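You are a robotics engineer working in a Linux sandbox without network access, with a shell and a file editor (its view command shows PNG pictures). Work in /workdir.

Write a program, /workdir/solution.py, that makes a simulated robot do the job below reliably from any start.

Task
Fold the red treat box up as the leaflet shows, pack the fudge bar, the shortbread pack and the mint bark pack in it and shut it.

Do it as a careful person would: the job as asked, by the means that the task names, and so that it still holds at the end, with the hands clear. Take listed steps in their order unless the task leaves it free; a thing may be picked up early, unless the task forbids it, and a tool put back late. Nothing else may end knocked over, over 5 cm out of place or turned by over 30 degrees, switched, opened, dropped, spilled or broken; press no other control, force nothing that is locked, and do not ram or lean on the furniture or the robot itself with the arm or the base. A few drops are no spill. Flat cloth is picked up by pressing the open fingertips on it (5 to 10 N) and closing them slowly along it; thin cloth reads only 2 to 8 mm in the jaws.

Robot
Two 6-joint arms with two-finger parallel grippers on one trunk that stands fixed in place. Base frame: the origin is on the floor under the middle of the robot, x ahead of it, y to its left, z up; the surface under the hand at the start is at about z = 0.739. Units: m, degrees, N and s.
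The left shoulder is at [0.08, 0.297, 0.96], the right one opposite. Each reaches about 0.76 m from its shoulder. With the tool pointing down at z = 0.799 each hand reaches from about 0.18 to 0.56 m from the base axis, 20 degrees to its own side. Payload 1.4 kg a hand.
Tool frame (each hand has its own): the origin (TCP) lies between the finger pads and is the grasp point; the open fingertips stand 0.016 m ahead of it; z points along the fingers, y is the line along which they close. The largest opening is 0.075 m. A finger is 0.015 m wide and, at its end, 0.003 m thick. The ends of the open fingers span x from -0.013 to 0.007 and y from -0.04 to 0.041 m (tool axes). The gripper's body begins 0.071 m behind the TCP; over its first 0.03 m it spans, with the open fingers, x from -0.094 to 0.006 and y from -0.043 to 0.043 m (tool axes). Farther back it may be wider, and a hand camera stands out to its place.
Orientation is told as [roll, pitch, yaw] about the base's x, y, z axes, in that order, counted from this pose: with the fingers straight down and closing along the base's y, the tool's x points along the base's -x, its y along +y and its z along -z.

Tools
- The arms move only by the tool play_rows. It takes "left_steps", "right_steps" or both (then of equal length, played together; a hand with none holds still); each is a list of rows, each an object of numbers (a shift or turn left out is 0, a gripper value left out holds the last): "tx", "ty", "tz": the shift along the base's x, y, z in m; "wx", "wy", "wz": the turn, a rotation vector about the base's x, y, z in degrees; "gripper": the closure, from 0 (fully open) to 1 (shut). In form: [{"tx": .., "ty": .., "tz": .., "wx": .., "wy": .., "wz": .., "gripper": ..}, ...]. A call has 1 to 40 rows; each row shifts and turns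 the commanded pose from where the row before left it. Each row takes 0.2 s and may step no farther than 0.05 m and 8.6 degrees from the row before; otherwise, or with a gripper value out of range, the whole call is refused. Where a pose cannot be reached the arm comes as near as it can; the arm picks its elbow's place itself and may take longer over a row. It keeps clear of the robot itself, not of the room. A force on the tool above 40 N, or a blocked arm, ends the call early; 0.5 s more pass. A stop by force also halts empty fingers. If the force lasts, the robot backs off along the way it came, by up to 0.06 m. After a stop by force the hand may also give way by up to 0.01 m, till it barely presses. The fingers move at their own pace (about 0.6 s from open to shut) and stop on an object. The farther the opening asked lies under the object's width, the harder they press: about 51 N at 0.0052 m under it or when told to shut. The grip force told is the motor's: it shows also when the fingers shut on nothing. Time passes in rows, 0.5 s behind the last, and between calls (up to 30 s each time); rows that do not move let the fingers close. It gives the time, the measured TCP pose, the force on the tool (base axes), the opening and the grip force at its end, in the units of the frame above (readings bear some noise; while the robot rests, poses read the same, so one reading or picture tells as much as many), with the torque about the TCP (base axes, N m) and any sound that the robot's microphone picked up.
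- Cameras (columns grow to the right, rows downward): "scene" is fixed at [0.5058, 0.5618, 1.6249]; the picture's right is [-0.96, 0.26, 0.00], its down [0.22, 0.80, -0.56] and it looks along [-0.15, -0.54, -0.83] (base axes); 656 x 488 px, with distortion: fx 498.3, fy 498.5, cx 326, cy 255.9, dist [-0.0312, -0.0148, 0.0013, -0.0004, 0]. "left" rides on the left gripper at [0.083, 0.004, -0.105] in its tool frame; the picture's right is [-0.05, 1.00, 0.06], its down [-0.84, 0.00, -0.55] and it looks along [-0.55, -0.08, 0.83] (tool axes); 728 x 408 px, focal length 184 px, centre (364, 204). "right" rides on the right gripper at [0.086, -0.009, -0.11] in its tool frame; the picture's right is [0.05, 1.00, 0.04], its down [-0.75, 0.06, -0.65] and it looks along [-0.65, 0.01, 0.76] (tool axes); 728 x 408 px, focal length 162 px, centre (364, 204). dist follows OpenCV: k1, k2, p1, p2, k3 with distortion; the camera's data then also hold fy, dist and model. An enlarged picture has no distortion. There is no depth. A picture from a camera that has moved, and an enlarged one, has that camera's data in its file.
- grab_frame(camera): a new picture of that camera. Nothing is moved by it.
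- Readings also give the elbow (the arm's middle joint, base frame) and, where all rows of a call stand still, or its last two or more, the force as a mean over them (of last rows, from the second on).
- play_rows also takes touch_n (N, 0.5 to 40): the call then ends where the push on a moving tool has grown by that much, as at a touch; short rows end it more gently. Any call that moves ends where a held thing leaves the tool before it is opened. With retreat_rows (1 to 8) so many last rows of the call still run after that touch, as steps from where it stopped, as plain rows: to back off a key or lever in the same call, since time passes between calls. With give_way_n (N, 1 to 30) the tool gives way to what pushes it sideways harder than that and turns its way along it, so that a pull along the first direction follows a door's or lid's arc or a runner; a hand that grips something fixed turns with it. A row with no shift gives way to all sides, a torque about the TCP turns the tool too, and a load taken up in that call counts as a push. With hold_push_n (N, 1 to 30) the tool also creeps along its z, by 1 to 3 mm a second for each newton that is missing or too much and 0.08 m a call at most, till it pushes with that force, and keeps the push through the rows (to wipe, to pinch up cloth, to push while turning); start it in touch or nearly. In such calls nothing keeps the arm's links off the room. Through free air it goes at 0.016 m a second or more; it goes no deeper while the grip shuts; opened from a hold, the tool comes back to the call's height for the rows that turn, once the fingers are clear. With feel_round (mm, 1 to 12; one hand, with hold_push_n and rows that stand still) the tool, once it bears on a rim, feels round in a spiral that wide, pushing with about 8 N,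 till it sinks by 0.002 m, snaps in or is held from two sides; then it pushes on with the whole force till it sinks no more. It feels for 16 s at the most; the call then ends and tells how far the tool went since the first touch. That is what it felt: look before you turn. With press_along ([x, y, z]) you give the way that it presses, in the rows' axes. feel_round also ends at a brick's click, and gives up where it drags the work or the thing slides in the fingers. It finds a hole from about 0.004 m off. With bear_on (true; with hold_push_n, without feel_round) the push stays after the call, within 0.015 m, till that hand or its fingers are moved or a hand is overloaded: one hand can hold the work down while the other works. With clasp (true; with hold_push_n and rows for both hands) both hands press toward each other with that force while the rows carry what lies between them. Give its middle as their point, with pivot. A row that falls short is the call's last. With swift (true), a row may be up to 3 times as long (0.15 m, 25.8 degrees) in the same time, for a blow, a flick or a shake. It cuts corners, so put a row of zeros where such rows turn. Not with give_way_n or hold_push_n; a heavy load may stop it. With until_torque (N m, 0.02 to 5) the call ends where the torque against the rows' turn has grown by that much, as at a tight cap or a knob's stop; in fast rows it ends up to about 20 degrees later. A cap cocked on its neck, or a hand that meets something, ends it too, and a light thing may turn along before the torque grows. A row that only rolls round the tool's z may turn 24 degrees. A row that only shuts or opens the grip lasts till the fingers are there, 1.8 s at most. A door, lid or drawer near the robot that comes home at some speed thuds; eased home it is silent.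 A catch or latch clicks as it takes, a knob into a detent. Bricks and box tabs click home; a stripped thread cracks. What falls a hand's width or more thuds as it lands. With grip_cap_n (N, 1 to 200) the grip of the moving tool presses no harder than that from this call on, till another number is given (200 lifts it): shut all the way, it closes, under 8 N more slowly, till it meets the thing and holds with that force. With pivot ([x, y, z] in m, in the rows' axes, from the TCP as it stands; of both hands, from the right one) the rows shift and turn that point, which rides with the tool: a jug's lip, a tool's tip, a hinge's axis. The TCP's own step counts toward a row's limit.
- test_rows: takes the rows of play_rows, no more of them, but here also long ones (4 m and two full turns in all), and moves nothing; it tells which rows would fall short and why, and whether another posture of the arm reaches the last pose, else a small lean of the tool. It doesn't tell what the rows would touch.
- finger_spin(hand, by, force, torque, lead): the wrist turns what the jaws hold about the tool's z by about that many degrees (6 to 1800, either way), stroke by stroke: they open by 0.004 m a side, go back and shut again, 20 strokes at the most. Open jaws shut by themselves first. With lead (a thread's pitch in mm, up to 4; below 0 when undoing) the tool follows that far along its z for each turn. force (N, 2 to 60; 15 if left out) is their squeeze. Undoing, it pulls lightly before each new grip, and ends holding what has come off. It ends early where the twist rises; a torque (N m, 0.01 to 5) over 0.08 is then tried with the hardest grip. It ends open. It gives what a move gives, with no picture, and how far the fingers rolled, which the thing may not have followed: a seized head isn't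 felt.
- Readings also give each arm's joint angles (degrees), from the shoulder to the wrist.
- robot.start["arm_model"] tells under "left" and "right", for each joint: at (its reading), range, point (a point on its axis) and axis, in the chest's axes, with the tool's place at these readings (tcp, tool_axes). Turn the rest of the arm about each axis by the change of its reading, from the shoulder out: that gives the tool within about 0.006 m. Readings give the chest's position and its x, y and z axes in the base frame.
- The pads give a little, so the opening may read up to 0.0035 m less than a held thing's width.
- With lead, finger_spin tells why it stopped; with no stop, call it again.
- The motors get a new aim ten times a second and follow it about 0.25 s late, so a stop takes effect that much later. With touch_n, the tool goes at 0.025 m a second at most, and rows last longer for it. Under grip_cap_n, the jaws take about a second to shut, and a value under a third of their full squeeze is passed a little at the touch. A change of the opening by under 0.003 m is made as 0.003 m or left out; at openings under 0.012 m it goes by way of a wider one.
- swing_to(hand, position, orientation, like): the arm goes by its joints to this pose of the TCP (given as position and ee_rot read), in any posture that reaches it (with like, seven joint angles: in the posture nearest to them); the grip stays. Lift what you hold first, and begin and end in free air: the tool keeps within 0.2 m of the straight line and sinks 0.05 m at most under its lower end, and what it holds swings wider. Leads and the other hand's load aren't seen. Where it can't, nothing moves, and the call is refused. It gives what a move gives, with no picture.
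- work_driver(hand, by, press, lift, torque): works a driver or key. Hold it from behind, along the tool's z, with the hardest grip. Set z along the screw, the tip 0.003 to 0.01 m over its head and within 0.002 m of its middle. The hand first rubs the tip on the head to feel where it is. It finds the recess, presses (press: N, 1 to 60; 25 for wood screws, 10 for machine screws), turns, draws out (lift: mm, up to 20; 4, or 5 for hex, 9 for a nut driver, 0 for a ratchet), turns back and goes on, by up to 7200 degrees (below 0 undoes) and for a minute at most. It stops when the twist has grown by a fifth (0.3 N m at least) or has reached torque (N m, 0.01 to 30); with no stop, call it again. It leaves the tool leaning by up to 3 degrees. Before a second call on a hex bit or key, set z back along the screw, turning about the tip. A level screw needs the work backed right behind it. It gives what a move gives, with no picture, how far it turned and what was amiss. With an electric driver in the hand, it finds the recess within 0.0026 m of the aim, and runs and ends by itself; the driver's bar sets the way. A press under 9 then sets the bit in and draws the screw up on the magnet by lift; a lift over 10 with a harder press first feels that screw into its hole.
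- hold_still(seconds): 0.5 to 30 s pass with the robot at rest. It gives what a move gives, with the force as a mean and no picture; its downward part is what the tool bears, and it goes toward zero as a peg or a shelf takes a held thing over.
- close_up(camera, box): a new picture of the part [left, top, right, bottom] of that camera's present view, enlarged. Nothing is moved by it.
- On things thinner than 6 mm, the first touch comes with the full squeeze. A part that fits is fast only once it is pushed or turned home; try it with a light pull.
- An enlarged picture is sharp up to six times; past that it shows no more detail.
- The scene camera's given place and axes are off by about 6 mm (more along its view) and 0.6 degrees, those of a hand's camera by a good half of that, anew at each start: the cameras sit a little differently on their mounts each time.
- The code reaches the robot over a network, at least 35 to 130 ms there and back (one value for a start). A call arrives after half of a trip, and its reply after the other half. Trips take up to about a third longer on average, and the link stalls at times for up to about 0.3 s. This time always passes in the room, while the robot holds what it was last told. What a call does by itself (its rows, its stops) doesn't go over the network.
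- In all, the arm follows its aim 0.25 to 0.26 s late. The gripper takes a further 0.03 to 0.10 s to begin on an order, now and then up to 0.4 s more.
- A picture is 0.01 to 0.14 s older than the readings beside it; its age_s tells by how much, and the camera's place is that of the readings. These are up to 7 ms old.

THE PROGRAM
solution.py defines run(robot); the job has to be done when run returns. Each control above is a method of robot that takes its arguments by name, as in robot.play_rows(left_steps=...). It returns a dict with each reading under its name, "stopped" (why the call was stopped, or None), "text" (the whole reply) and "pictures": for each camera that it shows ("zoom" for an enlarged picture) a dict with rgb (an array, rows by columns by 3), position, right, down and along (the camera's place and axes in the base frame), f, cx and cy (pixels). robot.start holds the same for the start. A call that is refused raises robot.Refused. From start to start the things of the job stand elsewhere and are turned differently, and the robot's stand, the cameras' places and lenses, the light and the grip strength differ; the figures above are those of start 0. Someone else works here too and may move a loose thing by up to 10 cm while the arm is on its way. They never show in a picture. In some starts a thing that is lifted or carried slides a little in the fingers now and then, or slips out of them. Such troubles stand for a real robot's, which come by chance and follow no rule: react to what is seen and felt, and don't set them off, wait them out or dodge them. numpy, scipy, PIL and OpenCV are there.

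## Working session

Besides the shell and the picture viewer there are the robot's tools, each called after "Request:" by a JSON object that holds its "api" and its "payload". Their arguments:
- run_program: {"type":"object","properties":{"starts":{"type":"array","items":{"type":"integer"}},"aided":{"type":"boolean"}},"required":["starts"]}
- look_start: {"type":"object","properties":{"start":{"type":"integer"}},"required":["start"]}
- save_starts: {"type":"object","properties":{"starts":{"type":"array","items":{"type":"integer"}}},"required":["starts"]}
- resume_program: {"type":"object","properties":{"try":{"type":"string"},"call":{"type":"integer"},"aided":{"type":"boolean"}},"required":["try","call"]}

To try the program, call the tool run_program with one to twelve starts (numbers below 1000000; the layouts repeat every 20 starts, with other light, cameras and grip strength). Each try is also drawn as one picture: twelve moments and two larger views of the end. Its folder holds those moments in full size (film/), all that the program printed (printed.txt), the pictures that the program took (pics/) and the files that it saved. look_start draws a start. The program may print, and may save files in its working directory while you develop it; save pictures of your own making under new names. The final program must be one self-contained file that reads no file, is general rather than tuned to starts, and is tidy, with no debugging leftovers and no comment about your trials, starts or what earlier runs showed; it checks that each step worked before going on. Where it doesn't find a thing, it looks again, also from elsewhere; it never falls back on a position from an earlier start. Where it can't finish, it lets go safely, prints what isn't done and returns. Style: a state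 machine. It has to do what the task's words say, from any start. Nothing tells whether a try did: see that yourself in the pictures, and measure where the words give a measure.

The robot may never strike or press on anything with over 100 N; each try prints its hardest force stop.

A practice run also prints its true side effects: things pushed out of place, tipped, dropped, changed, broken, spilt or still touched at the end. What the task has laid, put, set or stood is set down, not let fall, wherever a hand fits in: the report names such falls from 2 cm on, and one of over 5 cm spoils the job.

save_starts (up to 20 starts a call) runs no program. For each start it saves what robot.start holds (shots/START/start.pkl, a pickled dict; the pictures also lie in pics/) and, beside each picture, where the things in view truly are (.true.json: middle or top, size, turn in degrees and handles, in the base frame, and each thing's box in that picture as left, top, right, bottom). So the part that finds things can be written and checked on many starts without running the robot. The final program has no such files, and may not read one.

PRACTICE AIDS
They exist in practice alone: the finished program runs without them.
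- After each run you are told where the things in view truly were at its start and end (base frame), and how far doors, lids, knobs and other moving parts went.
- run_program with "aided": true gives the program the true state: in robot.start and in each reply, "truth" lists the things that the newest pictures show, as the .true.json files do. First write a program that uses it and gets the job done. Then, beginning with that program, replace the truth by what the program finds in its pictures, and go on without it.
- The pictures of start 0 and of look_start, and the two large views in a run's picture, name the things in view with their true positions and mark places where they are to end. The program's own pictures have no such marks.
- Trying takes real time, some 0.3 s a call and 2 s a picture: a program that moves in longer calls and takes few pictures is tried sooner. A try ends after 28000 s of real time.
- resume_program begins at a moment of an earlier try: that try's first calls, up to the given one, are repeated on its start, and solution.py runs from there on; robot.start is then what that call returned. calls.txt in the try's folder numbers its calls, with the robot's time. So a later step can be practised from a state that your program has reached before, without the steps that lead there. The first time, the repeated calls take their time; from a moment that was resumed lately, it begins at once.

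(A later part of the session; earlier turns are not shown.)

Request:
{"api": "run_program", "payload": {"starts": [119,148,80,81,82,84,85,86,87,90]}}

```text
start 119: the program ran to its end; ended at 1431 s after 770 calls; force stops 0; side effects: none; picture: runs/106_start119/film.png
truly, at the start (base frame, m): red treat box middle [0.467, -0.215, 0.736], turned -15.0 degrees; fudge bar middle [0.341, 0.299, 0.745], turned -21.0 degrees; red treat box inside top [0.467, -0.213, 0.738], turned -15.0 degrees; shortbread pack middle [0.548, 0.251, 0.745], turned -60.0 degrees; mint bark pack middle [0.514, -0.472, 0.745], turned 100.0 degrees; red treat box left lid wing middle [0.427, 0.034, 0.736], turned to 0.0 degrees (shut 90.0, open 0.0); red treat box left side middle [0.359, -0.187, 0.736], turned to 0.0 degrees (shut 90.0, open 0.0); red treat box left front ear middle [0.33, -0.301, 0.736], turned to -0.0 degrees (shut 90.0, open 0.0); red treat box left back ear middle [0.388, -0.075, 0.736], turned to 0.0 degrees (shut 90.0, open 0.0); red treat box front wall middle [0.437, -0.327, 0.736], turned to -0.0 degrees (shut 90.0, open 0.0); red treat box lid middle [0.524, 0.005, 0.736], turned to 0.0 degrees (shut 90.0, open 0.0); red treat box wall top middle [0.43, -0.354, 0.736], turned to -0.0 degrees (shut 90.0, open 0.0); red treat box lid flap middle [0.551, 0.108, 0.736], turned to 0.0 degrees (shut 90.0, open 0.0); red treat box back wall middle [0.496, -0.102, 0.736], turned to -0.0 degrees (shut 90.0, open 0.0); red treat box inner wall middle [0.423, -0.381, 0.736], turned to 0.0 degrees (shut 90.0, open 0.0); red treat box right side middle [0.574, -0.243, 0.736], turned to 0.0 degrees (shut 90.0, open 0.0)
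truly, at the end (base frame, m): red treat box middle [0.379, -0.056, 0.736], turned -1.0 degrees; red treat box inside top [0.379, -0.054, 0.738], turned -1.0 degrees; pan spray can middle [0.338, 0.445, 0.831], turned -124.0 degrees
truly, parts that move: red treat box left lid wing turns from 90 (shut) to 0 (open) degrees: 0 at the start, 0 to 167.5 on the way, 89.9 at the end; red treat box left side turns from 90 (shut) to 0 (open) degrees: 0 at the start, 0 to 150.8 on the way, 89.6 at the end; red treat box left front ear turns from 90 (shut) to 0 (open) degrees: -0 at the start, -36 to 163.3 on the way, 89.6 at the end; red treat box left back ear turns from 90 (shut) to 0 (open) degrees: 0 at the start, -36.4 to 172 on the way, 89.6 at the end; red treat box front wall turns from 90 (shut) to 0 (open) degrees: -0 at the start, -0.1 to 90.5 on the way, 89.4 at the end; red treat box lid turns from 90 (shut) to 0 (open) degrees: 0 at the start, -1.4 to 94.6 on the way, 94.6 at the end; red treat box wall top turns from 90 (shut) to 0 (open) degrees: -0 at the start, -0 to 96.3 on the way, 88.9 at the end; red treat box lid flap turns from 90 (shut) to 0 (open) degrees: 0 at the start, 0 to 114.7 on the way, 85.1 at the end
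Setback: the left hand has no free way.
The box is folded, packed and shut.

start 148: the program ran to its end; ended at 1589 s after 905 calls; force stops 0; side effects: none; picture: runs/106_start148/film.png
truly, at the start (base frame, m): red treat box middle [0.336, 0.338, 0.749], turned 1.0 degrees; fudge bar middle [0.088, 0.683, 0.758], turned -60.0 degrees; red treat box inside top [0.336, 0.34, 0.751], turned 1.0 degrees; shortbread pack middle [0.704, -0.086, 0.758], turned 37.0 degrees; mint bark pack middle [0.372, 0.757, 0.758], turned 93.0 degrees; red treat box back wall middle [0.335, 0.455, 0.749], turned to -0.0 degrees (shut 90.0, open 0.0); red treat box left back ear middle [0.224, 0.453, 0.749], turned to 0.0 degrees (shut 90.0, open 0.0); red treat box lid middle [0.334, 0.566, 0.749], turned to 0.0 degrees (shut 90.0, open 0.0); red treat box right back ear middle [0.446, 0.455, 0.749], turned to 0.0 degrees (shut 90.0, open 0.0); red treat box inner wall middle [0.338, 0.167, 0.749], turned to 0.0 degrees (shut 90.0, open 0.0); red treat box left lid wing middle [0.233, 0.568, 0.749], turned to 0.0 degrees (shut 90.0, open 0.0); red treat box left side middle [0.225, 0.337, 0.749], turned to 0.0 degrees (shut 90.0, open 0.0); red treat box wall top middle [0.337, 0.194, 0.749], turned to -0.0 degrees (shut 90.0, open 0.0); red treat box right lid wing middle [0.435, 0.57, 0.749], turned to 0.0 degrees (shut 90.0, open 0.0); red treat box right side middle [0.447, 0.34, 0.749], turned to 0.0 degrees (shut 90.0, open 0.0); red treat box left front ear middle [0.226, 0.22, 0.749], turned to -0.0 degrees (shut 90.0, open 0.0)
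truly, at the end (base frame, m): red treat box middle [0.537, 0.034, 0.749], turned 2.0 degrees; red treat box inside top [0.537, 0.036, 0.751], turned 2.0 degrees
truly, parts that move: red treat box back wall turns from 90 (shut) to 0 (open) degrees: -0 at the start, -0.2 to 90.5 on the way, 87.6 at the end; red treat box left back ear turns from 90 (shut) to 0 (open) degrees: 0 at the start, -35.5 to 172 on the way, 89.4 at the end; red treat box lid turns from 90 (shut) to 0 (open) degrees: 0 at the start, -1.4 to 94.6 on the way, 94.6 at the end; red treat box right back ear turns from 90 (shut) to 0 (open) degrees: 0 at the start, -35.4 to 172 on the way, 89.4 at the end; red treat box inner wall turns from 90 (shut) to 0 (open) degrees: 0 at the start, 0 to 106.3 on the way, 89.9 at the end; red treat box left lid wing turns from 90 (shut) to 0 (open) degrees: 0 at the start, 0 to 163.4 on the way, 90.1 at the end; red treat box left side turns from 90 (shut) to 0 (open) degrees: 0 at the start, 0 to 150.5 on the way, 89.6 at the end; red treat box wall top turns from 90 (shut) to 0 (open) degrees: -0 at the start, -0 to 97.8 on the way, 89.3 at the end
Setback: the box cannot be made out.
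The box is folded, packed and shut.

start 80: the program ran to its end; ended at 1250 s after 707 calls; force stops 0; side effects: none; picture: runs/106_start80/film.png
truly, at the start (base frame, m): red treat box middle [0.432, 0.033, 0.74], turned 143.0 degrees; fudge bar middle [0.417, 0.298, 0.749], turned -160.0 degrees; red treat box inside top [0.431, 0.032, 0.742], turned 143.0 degrees; shortbread pack middle [0.589, 0.283, 0.749], turned 120.0 degrees; mint bark pack middle [0.274, -0.37, 0.749], turned -85.0 degrees; red treat box right front ear middle [0.414, 0.194, 0.74], turned to -0.0 degrees (shut 90.0, open 0.0); red treat box right side middle [0.343, 0.1, 0.74], turned to 0.0 degrees (shut 90.0, open 0.0); red treat box right lid wing middle [0.212, -0.09, 0.74], turned to 0.0 degrees (shut 90.0, open 0.0); red treat box right back ear middle [0.273, 0.008, 0.74], turned to 0.0 degrees (shut 90.0, open 0.0); red treat box lid middle [0.295, -0.148, 0.74], turned to 0.0 degrees (shut 90.0, open 0.0); red treat box back wall middle [0.362, -0.06, 0.74], turned to -0.0 degrees (shut 90.0, open 0.0); red treat box front wall middle [0.502, 0.126, 0.74], turned to -0.0 degrees (shut 90.0, open 0.0); red treat box wall top middle [0.519, 0.148, 0.74], turned to -0.0 degrees (shut 90.0, open 0.0); red treat box inner wall middle [0.535, 0.17, 0.74], turned to 0.0 degrees (shut 90.0, open 0.0); red treat box lid flap middle [0.23, -0.233, 0.74], turned to 0.0 degrees (shut 90.0, open 0.0); red treat box left lid wing middle [0.373, -0.212, 0.74], turned to 0.0 degrees (shut 90.0, open 0.0)
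truly, at the end (base frame, m): red treat box middle [0.384, 0.013, 0.74], turned -179.0 degrees; fudge bar middle [0.382, -0.044, 0.752], turned -178.0 degrees; red treat box inside top [0.384, 0.012, 0.742], turned -179.0 degrees; shortbread pack middle [0.383, 0.004, 0.752], turned -179.0 degrees; mint bark pack middle [0.384, 0.052, 0.752], turned -179.0 degrees; green cup middle [0.346, -0.603, 0.821], turned -110.0 degrees
truly, parts that move: red treat box right front ear turns from 90 (shut) to 0 (open) degrees: -0 at the start, -32.3 to 169.7 on the way, 89.6 at the end; red treat box right side turns from 90 (shut) to 0 (open) degrees: 0 at the start, 0 to 150 on the way, 89.6 at the end; red treat box right lid wing turns from 90 (shut) to 0 (open) degrees: 0 at the start, 0 to 166.7 on the way, 90 at the end; red treat box right back ear turns from 90 (shut) to 0 (open) degrees: 0 at the start, -32.7 to 170.5 on the way, 89.5 at the end; red treat box lid turns from 90 (shut) to 0 (open) degrees: 0 at the start, -1.4 to 94.6 on the way, 94.6 at the end; red treat box back wall turns from 90 (shut) to 0 (open) degrees: -0 at the start, -0.4 to 90.5 on the way, 87.6 at the end; red treat box front wall turns from 90 (shut) to 0 (open) degrees: -0 at the start, -0 to 90.5 on the way, 89.4 at the end; red treat box wall top turns from 90 (shut) to 0 (open) degrees: -0 at the start, -0 to 97.4 on the way, 89.3 at the end
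The box is folded, packed and shut.

start 81: the program ran to its end; ended at 1316 s after 744 calls; force stops 0; side effects: none; picture: runs/106_start81/film.png
truly, at the start (base frame, m): red treat box middle [0.365, 0.037, 0.74], turned -179.0 degrees; fudge bar middle [0.206, 0.441, 0.749], turned -117.0 degrees; red treat box inside top [0.365, 0.035, 0.742], turned -179.0 degrees; shortbread pack middle [0.525, 0.138, 0.748], turned -92.0 degrees; mint bark pack middle [0.586, -0.322, 0.748], turned 9.0 degrees; red treat box right back ear middle [0.255, -0.081, 0.74], turned to 0.0 degrees (shut 90.0, open 0.0); red treat box right side middle [0.253, 0.035, 0.74], turned to 0.0 degrees (shut 90.0, open 0.0); red treat box back wall middle [0.366, -0.08, 0.74], turned to -0.0 degrees (shut 90.0, open 0.0); red treat box right front ear middle [0.252, 0.153, 0.74], turned to -0.0 degrees (shut 90.0, open 0.0); red treat box right lid wing middle [0.267, -0.195, 0.74], turned to 0.0 degrees (shut 90.0, open 0.0); red treat box front wall middle [0.363, 0.153, 0.74], turned to -0.0 degrees (shut 90.0, open 0.0); red treat box wall top middle [0.363, 0.181, 0.74], turned to -0.0 degrees (shut 90.0, open 0.0); red treat box inner wall middle [0.362, 0.208, 0.74], turned to 0.0 degrees (shut 90.0, open 0.0); red treat box lid middle [0.368, -0.191, 0.74], turned to 0.0 degrees (shut 90.0, open 0.0); red treat box left back ear middle [0.477, -0.077, 0.74], turned to 0.0 degrees (shut 90.0, open 0.0); red treat box left side middle [0.476, 0.038, 0.74], turned to 0.0 degrees (shut 90.0, open 0.0)
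truly, at the end (base frame, m): red treat box middle [0.379, 0.024, 0.74], turned 177.0 degrees; fudge bar middle [0.374, -0.034, 0.752], turned 177.0 degrees; shortbread pack middle [0.377, 0.015, 0.751], turned 177.0 degrees; mint bark pack middle [0.384, 0.063, 0.751], turned -3.0 degrees
truly, parts that move: red treat box right back ear turns from 90 (shut) to 0 (open) degrees: 0 at the start, -34.2 to 172 on the way, 89.5 at the end; red treat box right side turns from 90 (shut) to 0 (open) degrees: 0 at the start, 0 to 150.2 on the way, 89.6 at the end; red treat box back wall turns from 90 (shut) to 0 (open) degrees: -0 at the start, -0.3 to 90.5 on the way, 87.6 at the end; red treat box right front ear turns from 90 (shut) to 0 (open) degrees: -0 at the start, -33.8 to 168.5 on the way, 89.6 at the end; red treat box right lid wing turns from 90 (shut) to 0 (open) degrees: 0 at the start, 0 to 163.7 on the way, 89.7 at the end; red treat box front wall turns from 90 (shut) to 0 (open) degrees: -0 at the start, -0.1 to 90.6 on the way, 89.4 at the end; red treat box wall top turns from 90 (shut) to 0 (open) degrees: -0 at the start, -0 to 90.1 on the way, 88 at the end; red treat box inner wall turns from 90 (shut) to 0 (open) degrees: 0 at the start, 0 to 126.6 on the way, 91.1 at the end
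The box is folded, packed and shut.

start 82: the program ran to its end; ended at 1351 s after 733 calls; force stops 0; side effects: none; picture: runs/106_start82/film.png
truly, at the start (base frame, m): red treat box middle [0.376, 0.206, 0.74], turned 174.0 degrees; fudge bar middle [0.338, 0.698, 0.749], turned -114.0 degrees; red treat box inside top [0.375, 0.204, 0.742], turned 174.0 degrees; shortbread pack middle [0.401, 0.523, 0.748], turned -37.0 degrees; mint bark pack middle [0.435, -0.249, 0.748], turned 144.0 degrees; flour canister middle [0.133, 0.689, 0.8], turned -11.0 degrees; red treat box right lid wing middle [0.251, -0.013, 0.74], turned to 0.0 degrees (shut 90.0, open 0.0); red treat box right back ear middle [0.253, 0.103, 0.74], turned to 0.0 degrees (shut 90.0, open 0.0); red treat box lid middle [0.352, -0.02, 0.74], turned to 0.0 degrees (shut 90.0, open 0.0); red treat box back wall middle [0.364, 0.09, 0.74], turned to -0.0 degrees (shut 90.0, open 0.0); red treat box lid flap middle [0.341, -0.126, 0.74], turned to 0.0 degrees (shut 90.0, open 0.0); red treat box right side middle [0.265, 0.218, 0.74], turned to 0.0 degrees (shut 90.0, open 0.0); red treat box left lid wing middle [0.452, -0.034, 0.74], turned to 0.0 degrees (shut 90.0, open 0.0); red treat box left back ear middle [0.474, 0.079, 0.74], turned to 0.0 degrees (shut 90.0, open 0.0); red treat box left side middle [0.486, 0.194, 0.74], turned to 0.0 degrees (shut 90.0, open 0.0); red treat box right front ear middle [0.277, 0.334, 0.74], turned to -0.0 degrees (shut 90.0, open 0.0)
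truly, at the end (base frame, m): red treat box middle [0.382, 0.024, 0.74], turned 177.0 degrees; fudge bar middle [0.382, -0.034, 0.752], turned 177.0 degrees; red treat box inside top [0.382, 0.022, 0.742], turned 177.0 degrees; shortbread pack middle [0.381, 0.015, 0.751], turned -3.0 degrees; mint bark pack middle [0.38, 0.066, 0.751], turned 178.0 degrees; flour canister middle [0.133, 0.689, 0.8], turned -11.0 degrees
truly, parts that move: red treat box right lid wing turns from 90 (shut) to 0 (open) degrees: 0 at the start, 0 to 162.2 on the way, 87.9 at the end; red treat box right back ear turns from 90 (shut) to 0 (open) degrees: 0 at the start, -42.3 to 172 on the way, 89.5 at the end; red treat box lid turns from 90 (shut) to 0 (open) degrees: 0 at the start, -1.2 to 94.6 on the way, 94.6 at the end; red treat box back wall turns from 90 (shut) to 0 (open) degrees: -0 at the start, -0.1 to 90.5 on the way, 87.6 at the end; red treat box lid flap turns from 90 (shut) to 0 (open) degrees: 0 at the start, 0 to 112.1 on the way, 85.1 at the end; red treat box right side turns from 90 (shut) to 0 (open) degrees: 0 at the start, 0 to 152.4 on the way, 89.6 at the end; red treat box left lid wing turns from 90 (shut) to 0 (open) degrees: 0 at the start, 0 to 167.3 on the way, 92.2 at the end; red treat box left back ear turns from 90 (shut) to 0 (open) degrees: 0 at the start, -30.7 to 172 on the way, 89.5 at the end
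The box is folded, packed and shut.

start 84: the program ran to its end; ended at 1367 s after 779 calls; force stops 0; side effects: none; picture: runs/106_start84/film.png
truly, at the start (base frame, m): red treat box middle [0.259, 0.23, 0.734], turned -177.0 degrees; fudge bar middle [0.383, -0.27, 0.743], turned -125.0 degrees; red treat box inside top [0.26, 0.229, 0.735], turned -177.0 degrees; shortbread pack middle [0.332, 0.585, 0.742], turned 92.0 degrees; mint bark pack middle [0.232, 0.583, 0.742], turned -10.0 degrees; red treat box lid middle [0.273, 0.003, 0.734], turned to 0.0 degrees (shut 90.0, open 0.0); red treat box right lid wing middle [0.172, -0.006, 0.734], turned to 0.0 degrees (shut 90.0, open 0.0); red treat box left lid wing middle [0.374, 0.006, 0.734], turned to 0.0 degrees (shut 90.0, open 0.0); red treat box lid flap middle [0.28, -0.103, 0.734], turned to 0.0 degrees (shut 90.0, open 0.0); red treat box back wall middle [0.266, 0.114, 0.734], turned to -0.0 degrees (shut 90.0, open 0.0); red treat box right back ear middle [0.156, 0.108, 0.734], turned to 0.0 degrees (shut 90.0, open 0.0); red treat box left back ear middle [0.377, 0.121, 0.734], turned to 0.0 degrees (shut 90.0, open 0.0); red treat box front wall middle [0.253, 0.346, 0.734], turned to -0.0 degrees (shut 90.0, open 0.0); red treat box wall top middle [0.251, 0.374, 0.734], turned to -0.0 degrees (shut 90.0, open 0.0); red treat box inner wall middle [0.249, 0.402, 0.734], turned to 0.0 degrees (shut 90.0, open 0.0); red treat box left front ear middle [0.363, 0.354, 0.734], turned to -0.0 degrees (shut 90.0, open 0.0)
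truly, at the end (base frame, m): red treat box middle [0.391, 0.025, 0.734], turned 179.0 degrees; fudge bar middle [0.389, -0.036, 0.746], turned 179.0 degrees; red treat box inside top [0.391, 0.023, 0.735], turned 179.0 degrees; shortbread pack middle [0.392, 0.016, 0.745], turned -1.0 degrees; mint bark pack middle [0.392, 0.067, 0.745], turned -1.0 degrees
truly, parts that move: red treat box lid turns from 90 (shut) to 0 (open) degrees: 0 at the start, -1.2 to 94.6 on the way, 94.6 at the end; red treat box right lid wing turns from 90 (shut) to 0 (open) degrees: 0 at the start, 0 to 167 on the way, 89.8 at the end; red treat box left lid wing turns from 90 (shut) to 0 (open) degrees: 0 at the start, 0 to 163.3 on the way, 89.6 at the end; red treat box lid flap turns from 90 (shut) to 0 (open) degrees: 0 at the start, 0 to 113.4 on the way, 85.1 at the end; red treat box back wall turns from 90 (shut) to 0 (open) degrees: -0 at the start, -0.1 to 90.5 on the way, 87.6 at the end; red treat box right back ear turns from 90 (shut) to 0 (open) degrees: 0 at the start, -43.5 to 172 on the way, 89.5 at the end; red treat box left back ear turns from 90 (shut) to 0 (open) degrees: 0 at the start, -32.3 to 170.8 on the way, 89.5 at the end; red treat box front wall turns from 90 (shut) to 0 (open) degrees: -0 at the start, -0.1 to 90.5 on the way, 89.4 at the end
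The box is folded, packed and shut.

start 85: the program ran to its end; ended at 1271 s after 746 calls; force stops 0; side effects: none; picture: runs/106_start85/film.png
truly, at the start (base frame, m): red treat box middle [0.342, -0.081, 0.738], turned -24.0 degrees; fudge bar middle [0.31, -0.481, 0.747], turned -73.0 degrees; red treat box inside top [0.343, -0.08, 0.739], turned -24.0 degrees; shortbread pack middle [0.531, 0.285, 0.747], turned -159.0 degrees; mint bark pack middle [0.309, 0.314, 0.747], turned 44.0 degrees; red treat box left lid wing middle [0.344, 0.17, 0.738], turned to 0.0 degrees (shut 90.0, open 0.0); red treat box left back ear middle [0.288, 0.07, 0.738], turned to 0.0 degrees (shut 90.0, open 0.0); red treat box front wall middle [0.294, -0.187, 0.738], turned to -0.0 degrees (shut 90.0, open 0.0); red treat box wall top middle [0.283, -0.213, 0.738], turned to -0.0 degrees (shut 90.0, open 0.0); red treat box inner wall middle [0.272, -0.238, 0.738], turned to 0.0 degrees (shut 90.0, open 0.0); red treat box left front ear middle [0.193, -0.143, 0.738], turned to -0.0 degrees (shut 90.0, open 0.0); red treat box lid middle [0.435, 0.126, 0.738], turned to 0.0 degrees (shut 90.0, open 0.0); red treat box back wall middle [0.39, 0.025, 0.738], turned to -0.0 degrees (shut 90.0, open 0.0); red treat box right front ear middle [0.395, -0.234, 0.738], turned to -0.0 degrees (shut 90.0, open 0.0); red treat box left side middle [0.241, -0.036, 0.738], turned to 0.0 degrees (shut 90.0, open 0.0); red treat box right side middle [0.443, -0.127, 0.738], turned to 0.0 degrees (shut 90.0, open 0.0)
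truly, at the end (base frame, m): red treat box middle [0.376, -0.07, 0.738], turned 3.0 degrees; spray bottle middle [0.42, -0.69, 0.871], turned 110.0 degrees; flour canister middle [0.213, -0.654, 0.797], turned 11.0 degrees; red treat box wall top middle [0.38, -0.158, 0.787], turned to 88.1 degrees (shut 90.0, open 0.0); red treat box left front ear middle [0.323, -0.16, 0.763], turned to 89.6 degrees (shut 90.0, open 0.0); red treat box front wall middle [0.38, -0.161, 0.762], turned to 89.4 degrees (shut 90.0, open 0.0); red treat box inner wall middle [0.38, -0.154, 0.763], turned to 91.1 degrees (shut 90.0, open 0.0)
truly, parts that move: red treat box left lid wing turns from 90 (shut) to 0 (open) degrees: 0 at the start, 0 to 163.7 on the way, 89.2 at the end; red treat box left back ear turns from 90 (shut) to 0 (open) degrees: 0 at the start, -74.2 to 172 on the way, 89.6 at the end; red treat box front wall turns from 90 (shut) to 0 (open) degrees: -0 at the start, -0.1 to 90.6 on the way, 89.4 at the end; red treat box wall top turns from 90 (shut) to 0 (open) degrees: -0 at the start, -0 to 90.1 on the way, 88.1 at the end; red treat box inner wall turns from 90 (shut) to 0 (open) degrees: 0 at the start, 0 to 130 on the way, 91.1 at the end; red treat box left front ear turns from 90 (shut) to 0 (open) degrees: -0 at the start, -74.3 to 164.9 on the way, 89.6 at the end; red treat box lid turns from 90 (shut) to 0 (open) degrees: 0 at the start, -1.3 to 94.6 on the way, 94.6 at the end; red treat box back wall turns from 90 (shut) to 0 (open) degrees: -0 at the start, -0.1 to 90.5 on the way, 87.6 at the end
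The box is folded, packed and shut.

start 86: the program ran to its end; ended at 1352 s after 762 calls; force stops 0; side effects: none; picture: runs/106_start86/film.png
truly, at the start (base frame, m): red treat box middle [0.436, 0.048, 0.738], turned -172.0 degrees; fudge bar middle [0.561, 0.334, 0.746], turned 70.0 degrees; red treat box inside top [0.437, 0.046, 0.739], turned -172.0 degrees; shortbread pack middle [0.259, 0.422, 0.747], turned 155.0 degrees; mint bark pack middle [0.66, -0.362, 0.747], turned 22.0 degrees; red treat box right back ear middle [0.342, -0.082, 0.738], turned to 0.0 degrees (shut 90.0, open 0.0); red treat box inner wall middle [0.413, 0.218, 0.738], turned to 0.0 degrees (shut 90.0, open 0.0); red treat box wall top middle [0.417, 0.191, 0.738], turned to -0.0 degrees (shut 90.0, open 0.0); red treat box front wall middle [0.421, 0.163, 0.738], turned to -0.0 degrees (shut 90.0, open 0.0); red treat box right front ear middle [0.31, 0.149, 0.738], turned to -0.0 degrees (shut 90.0, open 0.0); red treat box right side middle [0.326, 0.033, 0.738], turned to 0.0 degrees (shut 90.0, open 0.0); red treat box right lid wing middle [0.367, -0.194, 0.738], turned to 0.0 degrees (shut 90.0, open 0.0); red treat box back wall middle [0.452, -0.067, 0.738], turned to -0.0 degrees (shut 90.0, open 0.0); red treat box left front ear middle [0.53, 0.179, 0.738], turned to -0.0 degrees (shut 90.0, open 0.0); red treat box lid middle [0.467, -0.177, 0.738], turned to 0.0 degrees (shut 90.0, open 0.0); red treat box left back ear middle [0.562, -0.052, 0.738], turned to 0.0 degrees (shut 90.0, open 0.0)
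truly, at the end (base frame, m): red treat box middle [0.388, 0.076, 0.738], turned 176.0 degrees; powdered sugar canister middle [0.571, 0.58, 0.837], turned 78.0 degrees
truly, parts that move: red treat box right back ear turns from 90 (shut) to 0 (open) degrees: 0 at the start, -34 to 172 on the way, 89.5 at the end; red treat box inner wall turns from 90 (shut) to 0 (open) degrees: 0 at the start, 0 to 122.7 on the way, 91.2 at the end; red treat box wall top turns from 90 (shut) to 0 (open) degrees: -0 at the start, -0.4 to 89.9 on the way, 88 at the end; red treat box front wall turns from 90 (shut) to 0 (open) degrees: -0 at the start, -0 to 90.6 on the way, 89.4 at the end; red treat box right front ear turns from 90 (shut) to 0 (open) degrees: -0 at the start, -33.7 to 169 on the way, 89.6 at the end; red treat box right side turns from 90 (shut) to 0 (open) degrees: 0 at the start, 0 to 150.1 on the way, 89.6 at the end; red treat box right lid wing turns from 90 (shut) to 0 (open) degrees: 0 at the start, 0 to 164 on the way, 89 at the end; red treat box back wall turns from 90 (shut) to 0 (open) degrees: -0 at the start, -0.2 to 90.5 on the way, 87.6 at the end
Setback: a hand fell short of its path.
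The box is folded, packed and shut.

start 87: the program ran to its end; ended at 1402 s after 762 calls; force stops 0; side effects: none; picture: runs/106_start87/film.png
truly, at the start (base frame, m): red treat box middle [0.323, -0.112, 0.736], turned -33.0 degrees; fudge bar middle [0.367, 0.24, 0.745], turned -141.0 degrees; red treat box inside top [0.324, -0.11, 0.738], turned -33.0 degrees; shortbread pack middle [0.691, 0.205, 0.745], turned 79.0 degrees; mint bark pack middle [0.268, -0.46, 0.745], turned 151.0 degrees; red treat box left back ear middle [0.293, 0.046, 0.736], turned to 0.0 degrees (shut 90.0, open 0.0); red treat box left lid wing middle [0.364, 0.137, 0.736], turned to 0.0 degrees (shut 90.0, open 0.0); red treat box back wall middle [0.387, -0.014, 0.736], turned to -0.0 degrees (shut 90.0, open 0.0); red treat box lid middle [0.447, 0.079, 0.736], turned to 0.0 degrees (shut 90.0, open 0.0); red treat box front wall middle [0.26, -0.209, 0.736], turned to -0.0 degrees (shut 90.0, open 0.0); red treat box wall top middle [0.244, -0.232, 0.736], turned to -0.0 degrees (shut 90.0, open 0.0); red treat box left side middle [0.23, -0.051, 0.736], turned to 0.0 degrees (shut 90.0, open 0.0); red treat box inner wall middle [0.229, -0.255, 0.736], turned to 0.0 degrees (shut 90.0, open 0.0); red treat box right front ear middle [0.352, -0.271, 0.736], turned to -0.0 degrees (shut 90.0, open 0.0); red treat box left front ear middle [0.166, -0.149, 0.736], turned to -0.0 degrees (shut 90.0, open 0.0); red treat box right side middle [0.416, -0.172, 0.736], turned to 0.0 degrees (shut 90.0, open 0.0)
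truly, at the end (base frame, m): red treat box middle [0.401, -0.056, 0.736], turned -2.0 degrees; powdered sugar canister middle [0.575, -0.516, 0.835], turned -34.0 degrees
truly, parts that move: red treat box left back ear turns from 90 (shut) to 0 (open) degrees: 0 at the start, -34.9 to 172 on the way, 89.5 at the end; red treat box left lid wing turns from 90 (shut) to 0 (open) degrees: 0 at the start, 0 to 164.4 on the way, 89.2 at the end; red treat box back wall turns from 90 (shut) to 0 (open) degrees: -0 at the start, -0 to 90.5 on the way, 87.6 at the end; red treat box lid turns from 90 (shut) to 0 (open) degrees: 0 at the start, -1.1 to 94.6 on the way, 94.6 at the end; red treat box front wall turns from 90 (shut) to 0 (open) degrees: -0 at the start, -0.1 to 90.5 on the way, 89.4 at the end; red treat box wall top turns from 90 (shut) to 0 (open) degrees: -0 at the start, -0 to 94.9 on the way, 89 at the end; red treat box left side turns from 90 (shut) to 0 (open) degrees: 0 at the start, 0 to 150.3 on the way, 89.6 at the end; red treat box inner wall turns from 90 (shut) to 0 (open) degrees: 0 at the start, -0.1 to 109.4 on the way, 90.1 at the end
The box is folded, packed and shut.

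start 90: the program ran to its end; ended at 1352 s after 770 calls; force stops 1, the hardest at 40 N; side effects: none; picture: runs/106_start90/film.png
truly, at the start (base frame, m): red treat box middle [0.429, 0.048, 0.747], turned 150.0 degrees; fudge bar middle [0.408, 0.343, 0.756], turned -162.0 degrees; red treat box inside top [0.428, 0.047, 0.748], turned 150.0 degrees; shortbread pack middle [0.311, -0.4, 0.755], turned -109.0 degrees; mint bark pack middle [0.743, 0.367, 0.755], turned -44.0 degrees; red treat box right back ear middle [0.275, 0.002, 0.747], turned to 0.0 degrees (shut 90.0, open 0.0); red treat box right lid wing middle [0.227, -0.102, 0.747], turned to 0.0 degrees (shut 90.0, open 0.0); red treat box back wall middle [0.371, -0.053, 0.747], turned to -0.0 degrees (shut 90.0, open 0.0); red treat box lid middle [0.317, -0.149, 0.747], turned to 0.0 degrees (shut 90.0, open 0.0); red treat box right side middle [0.332, 0.103, 0.747], turned to 0.0 degrees (shut 90.0, open 0.0); red treat box right front ear middle [0.39, 0.205, 0.747], turned to -0.0 degrees (shut 90.0, open 0.0); red treat box lid flap middle [0.264, -0.242, 0.747], turned to 0.0 degrees (shut 90.0, open 0.0); red treat box left lid wing middle [0.403, -0.202, 0.747], turned to 0.0 degrees (shut 90.0, open 0.0); red treat box left back ear middle [0.468, -0.107, 0.747], turned to 0.0 degrees (shut 90.0, open 0.0); red treat box front wall middle [0.486, 0.15, 0.747], turned to -0.0 degrees (shut 90.0, open 0.0); red treat box wall top middle [0.5, 0.174, 0.747], turned to -0.0 degrees (shut 90.0, open 0.0)
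truly, at the end (base frame, m): red treat box middle [0.386, 0.069, 0.747], turned 178.0 degrees; spray bottle middle [0.291, -0.606, 0.88], turned -5.0 degrees
truly, parts that move: red treat box right back ear turns from 90 (shut) to 0 (open) degrees: 0 at the start, -36.4 to 172 on the way, 89.5 at the end; red treat box right lid wing turns from 90 (shut) to 0 (open) degrees: 0 at the start, 0 to 167.8 on the way, 90.2 at the end; red treat box back wall turns from 90 (shut) to 0 (open) degrees: -0 at the start, -0.3 to 90.5 on the way, 87.6 at the end; red treat box lid turns from 90 (shut) to 0 (open) degrees: 0 at the start, -1.4 to 94.6 on the way, 94.6 at the end; red treat box right side turns from 90 (shut) to 0 (open) degrees: 0 at the start, 0 to 151 on the way, 89.6 at the end; red treat box right front ear turns from 90 (shut) to 0 (open) degrees: -0 at the start, -36 to 168.8 on the way, 89.6 at the end; red treat box lid flap turns from 90 (shut) to 0 (open) degrees: 0 at the start, 0 to 111.7 on the way, 85.1 at the end; red treat box left lid wing turns from 90 (shut) to 0 (open) degrees: 0 at the start, 0 to 164.6 on the way, 91.5 at the end
The box is folded, packed and shut.
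```

```bash
cd /workdir; grep -l check100 dev/* /tmp/*.py 2>/dev/null; ls runs/106_start148 runs/106_start148/film; ls runs/106_start148/pics | tail -30; tail -60 runs/106_start148/calls.txt | cut -c1-150
```

```text
runs/106_start148:
calls.txt
film
film.png
pics
printed.txt
solution.py

runs/106_start148/film:
00_0s.png
01_44s.png
02_101s.png
03_147s.png
04_216s.png
05_378s.png
06_525s.png
07_819s.png
08_967s.png
09_1134s.png
10_1405s.png
11_1589s.png
880_left.json
880_left.png
888_zoom.json
888_zoom.png
889_left.json
889_left.png
897_zoom.json
897_zoom.png
898_left.json
898_left.png
904_zoom.json
904_zoom.png
905_right.json
905_right.png
918_zoom.json
918_zoom.png
919_right.json
919_right.png
947_zoom.json
947_zoom.png
948_left.json
948_left.png
952_zoom.json
952_zoom.png
953_left.json
953_left.png
959_zoom.json
959_zoom.png
960_left.json
960_left.png
846 1488.0 s grab_frame
847 1490.4 s play_rows
848 1491.4 s play_rows
849 1493.7 s play_rows
850 1494.5 s swing_to
851 1503.2 s play_rows
852 1508.3 s play_rows
853 1509.3 s play_rows
854 1510.2 s play_rows
855 1513.4 s play_rows
856 1514.5 s play_rows
857 1515.5 s play_rows
858 1516.4 s play_rows
859 1516.5 s close_up
860 1516.5 s grab_frame
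861 1519.1 s play_rows
862 1520.1 s play_rows
863 1521.2 s play_rows
864 1522.1 s play_rows
865 1523.5 s play_rows
866 1524.5 s play_rows
867 1525.4 s play_rows
868 1526.8 s play_rows
869 1527.7 s play_rows
870 1528.7 s play_rows
871 1529.6 s play_rows
872 1530.6 s play_rows
873 1531.9 s play_rows
874 1532.8 s play_rows
875 1533.8 s play_rows
876 1535.3 s play_rows
877 1536.9 s play_rows
878 1538.5 s play_rows
879 1539.8 s play_rows
880 1541.4 s play_rows
881 1543.4 s play_rows
882 1547.0 s play_rows
883 1547.7 s swing_to
884 1549.1 s play_rows
885 1551.6 s play_rows
886 1554.8 s play_rows
887 1555.6 s swing_to
888 1555.6 s close_up
889 1555.7 s grab_frame
890 1564.6 s play_rows
891 1565.3 s swing_to
892 1565.4 s close_up
893 1565.5 s grab_frame
894 1568.0 s play_rows
895 1569.0 s play_rows
896 1569.9 s play_rows
897 1574.5 s play_rows
898 1577.4 s play_rows
899 1577.5 s close_up
900 1577.6 s grab_frame
901 1579.2 s play_rows
902 1580.2 s play_rows
903 1581.6 s play_rows
904 1588.5 s play_rows
905 1589.3 s swing_to
```

```bash
cd /workdir; cat > dev/check.py <<'E'
"""montage: last hand picture that shows all three packs' colours over the open box + last film frame"""
import sys,glob,cv2,json,numpy as np,re
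run=sys.argv[1]; tiles=[]
for d in sorted(glob.glob(f'runs/{run}_start*'),key=lambda s:int(s.split('start')[1])):
    calls=[l.split() for l in open(d+'/calls.txt') if l[0].isdigit()]
    pics=sorted(glob.glob(d+'/pics/*_left.png')+glob.glob(d+'/pics/*_right.png'),key=lambda s:int(s.split('/')[-1].split('_')[0]))[-14:]
    def green(p):
        im=cv2.imread(p); h=cv2.cvtColor(im,cv2.COLOR_BGR2HSV)[60:330,220:510]
        g=((h[...,0]>45)&(h[...,0]<90)&(h[...,1]>50)).sum(); r=(((h[...,0]<8)|(h[...,0]>170))&(h[...,1]>90)).sum()
        return min(g,r/6)
    p=max(pics,key=green)
    a=cv2.resize(cv2.imread(p)[:,130:600],(345,300)); f=cv2.imread(sorted(glob.glob(d+'/film/*.png'))[-1]); f=cv2.resize(f,(400,300))
    t=np.hstack([a,f]); cv2.putText(t,d.split('start')[1]+' '+p.split('/')[-1],(5,20),0,0.6,(255,255,0),2); tiles.append(t)
if len(tiles)%2: tiles.append(tiles[0]*0)
cv2.imwrite(f'dev/check{run}.png',np.vstack([np.hstack(tiles[i:i+2]) for i in range(0,len(tiles),2)]))
E
python3 dev/check.py 106
```

```text
(no output)
```

View /workdir/runs/106_start148/film.png

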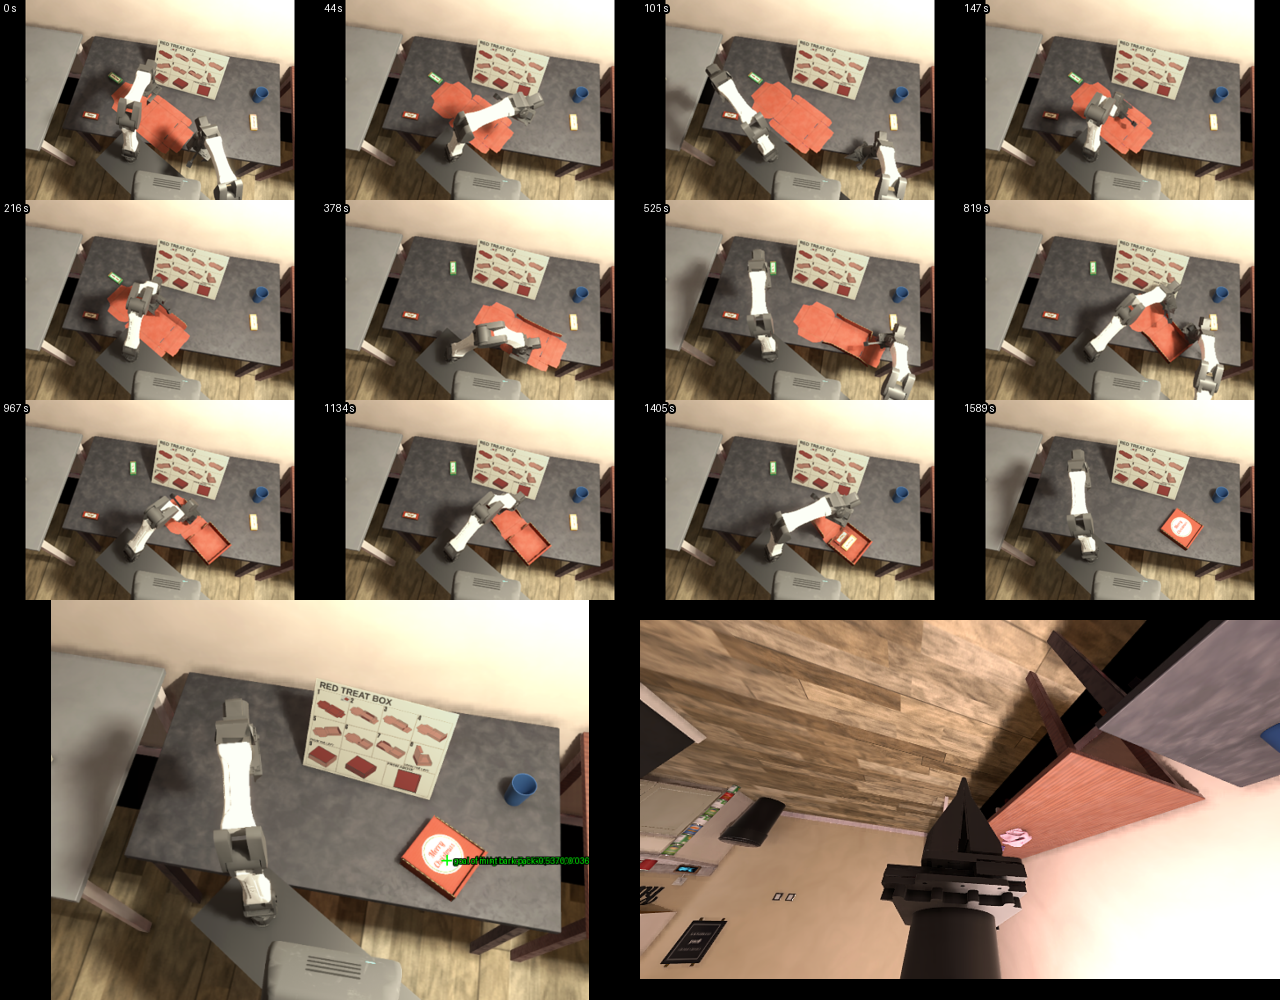

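View /workdir/dev/check106.png

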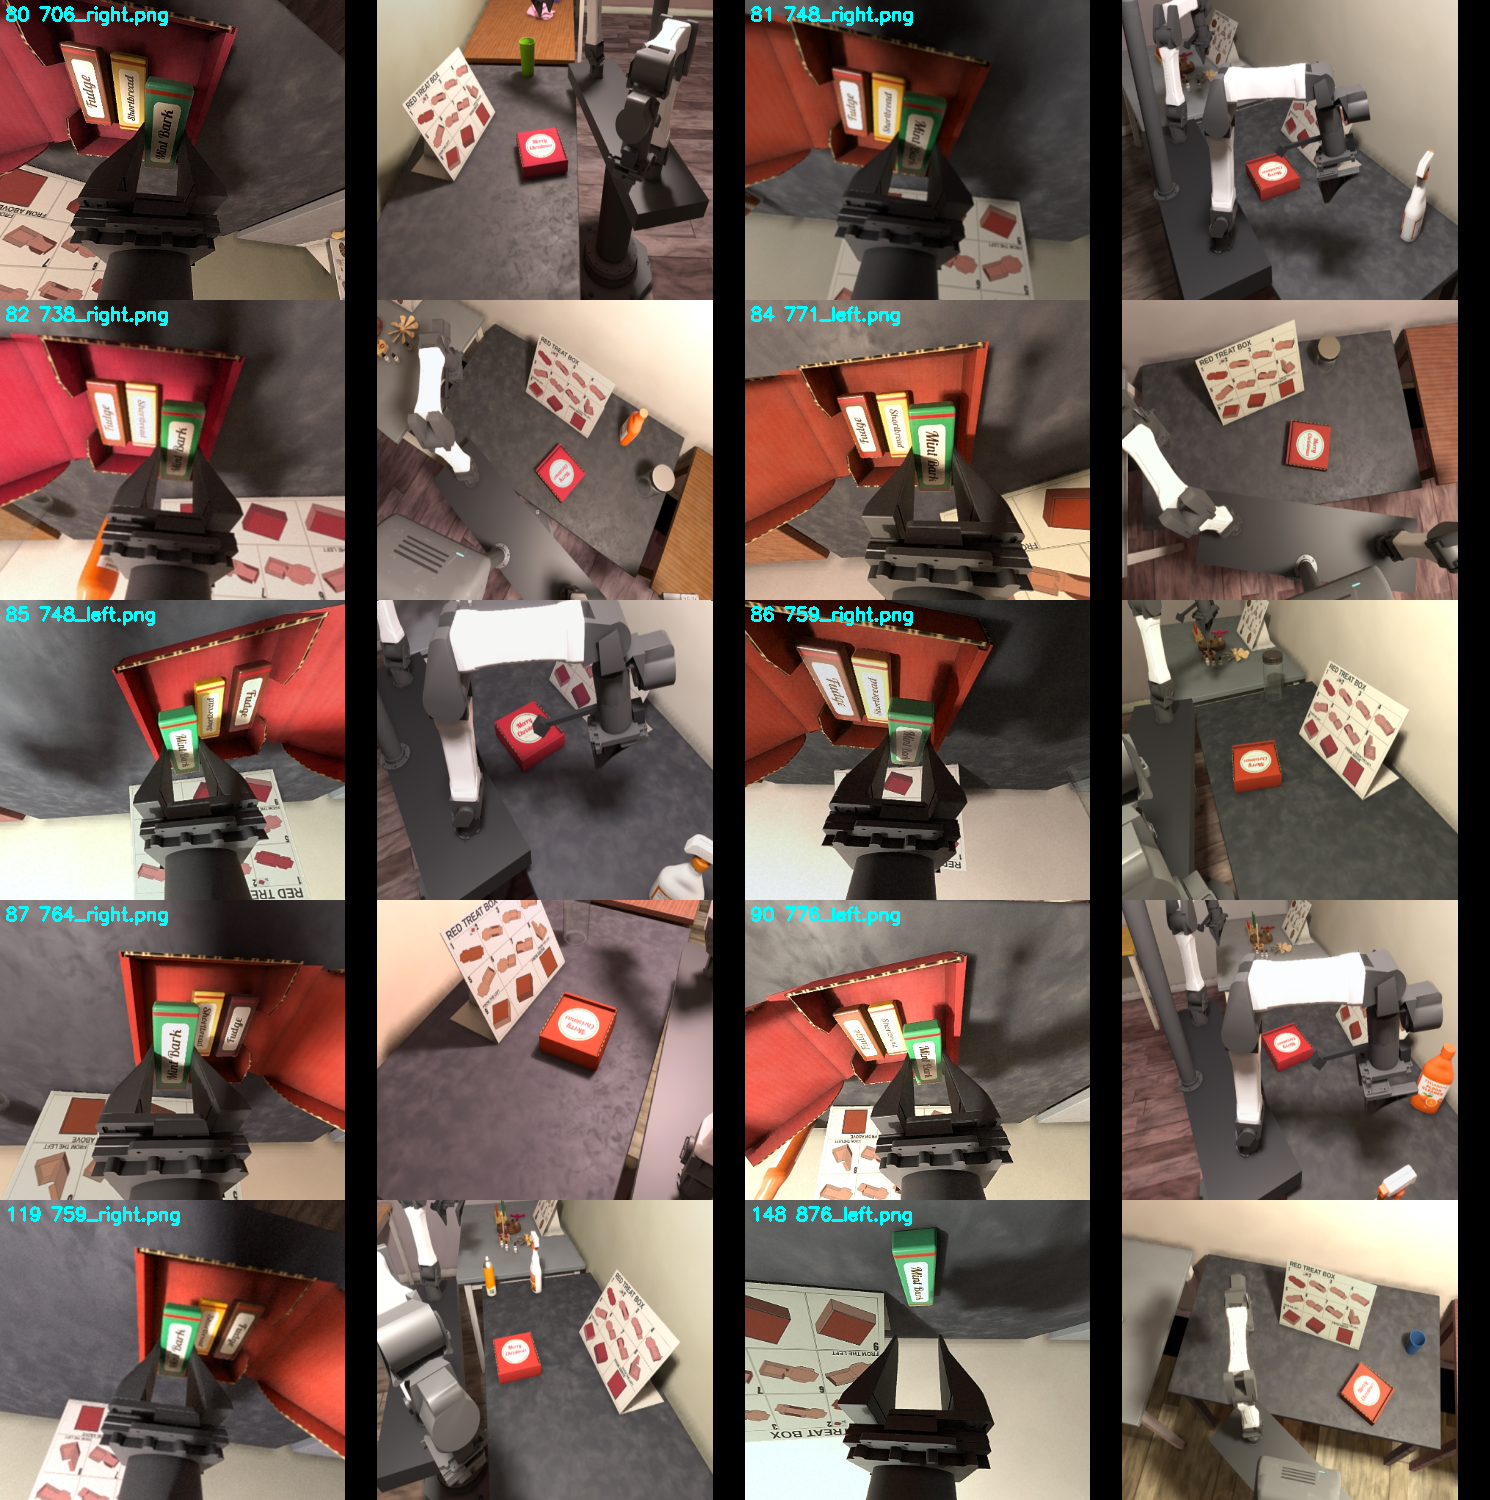

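```bash
cd /workdir; cat > /tmp/c2.py <<'E'
import glob,cv2,numpy as np
pick={80:706,81:748,82:738,84:771,85:748,86:759,87:764,90:776,119:759,148:889}; tiles=[]
for s,n in pick.items():
    d=f'runs/106_start{s}'
    pics=sorted(glob.glob(d+'/pics/*_left.png')+glob.glob(d+'/pics/*_right.png'),key=lambda s:int(s.split('/')[-1].split('_')[0]))
    p=[p for p in pics if int(p.split('/')[-1].split('_')[0])>n][0]
    t=cv2.resize(cv2.imread(p)[:330,150:580],(390,300)); cv2.putText(t,f'{s} '+p.split('/')[-1],(5,20),0,0.6,(255,255,0),2); tiles.append(t)
tiles+= [tiles[0]*0]*2
cv2.imwrite('dev/check106b.png',np.vstack([np.hstack(tiles[i:i+4]) for i in range(0,12,4)]))
E
python3 /tmp/c2.py; for s in 86 90 119 148; do echo == $s; cat runs/106_start$s/printed.txt; grep -v -E "play_rows$|swing_to$|close_up$|grab_frame$" runs/106_start$s/calls.txt | head; done
```

```text
== 86
Setback: a hand fell short of its path.
The box is folded, packed and shut.
== 90
The box is folded, packed and shut.
== 119
Setback: the left hand has no free way.
The box is folded, packed and shut.
== 148
Setback: the box cannot be made out.
The box is folded, packed and shut.
```

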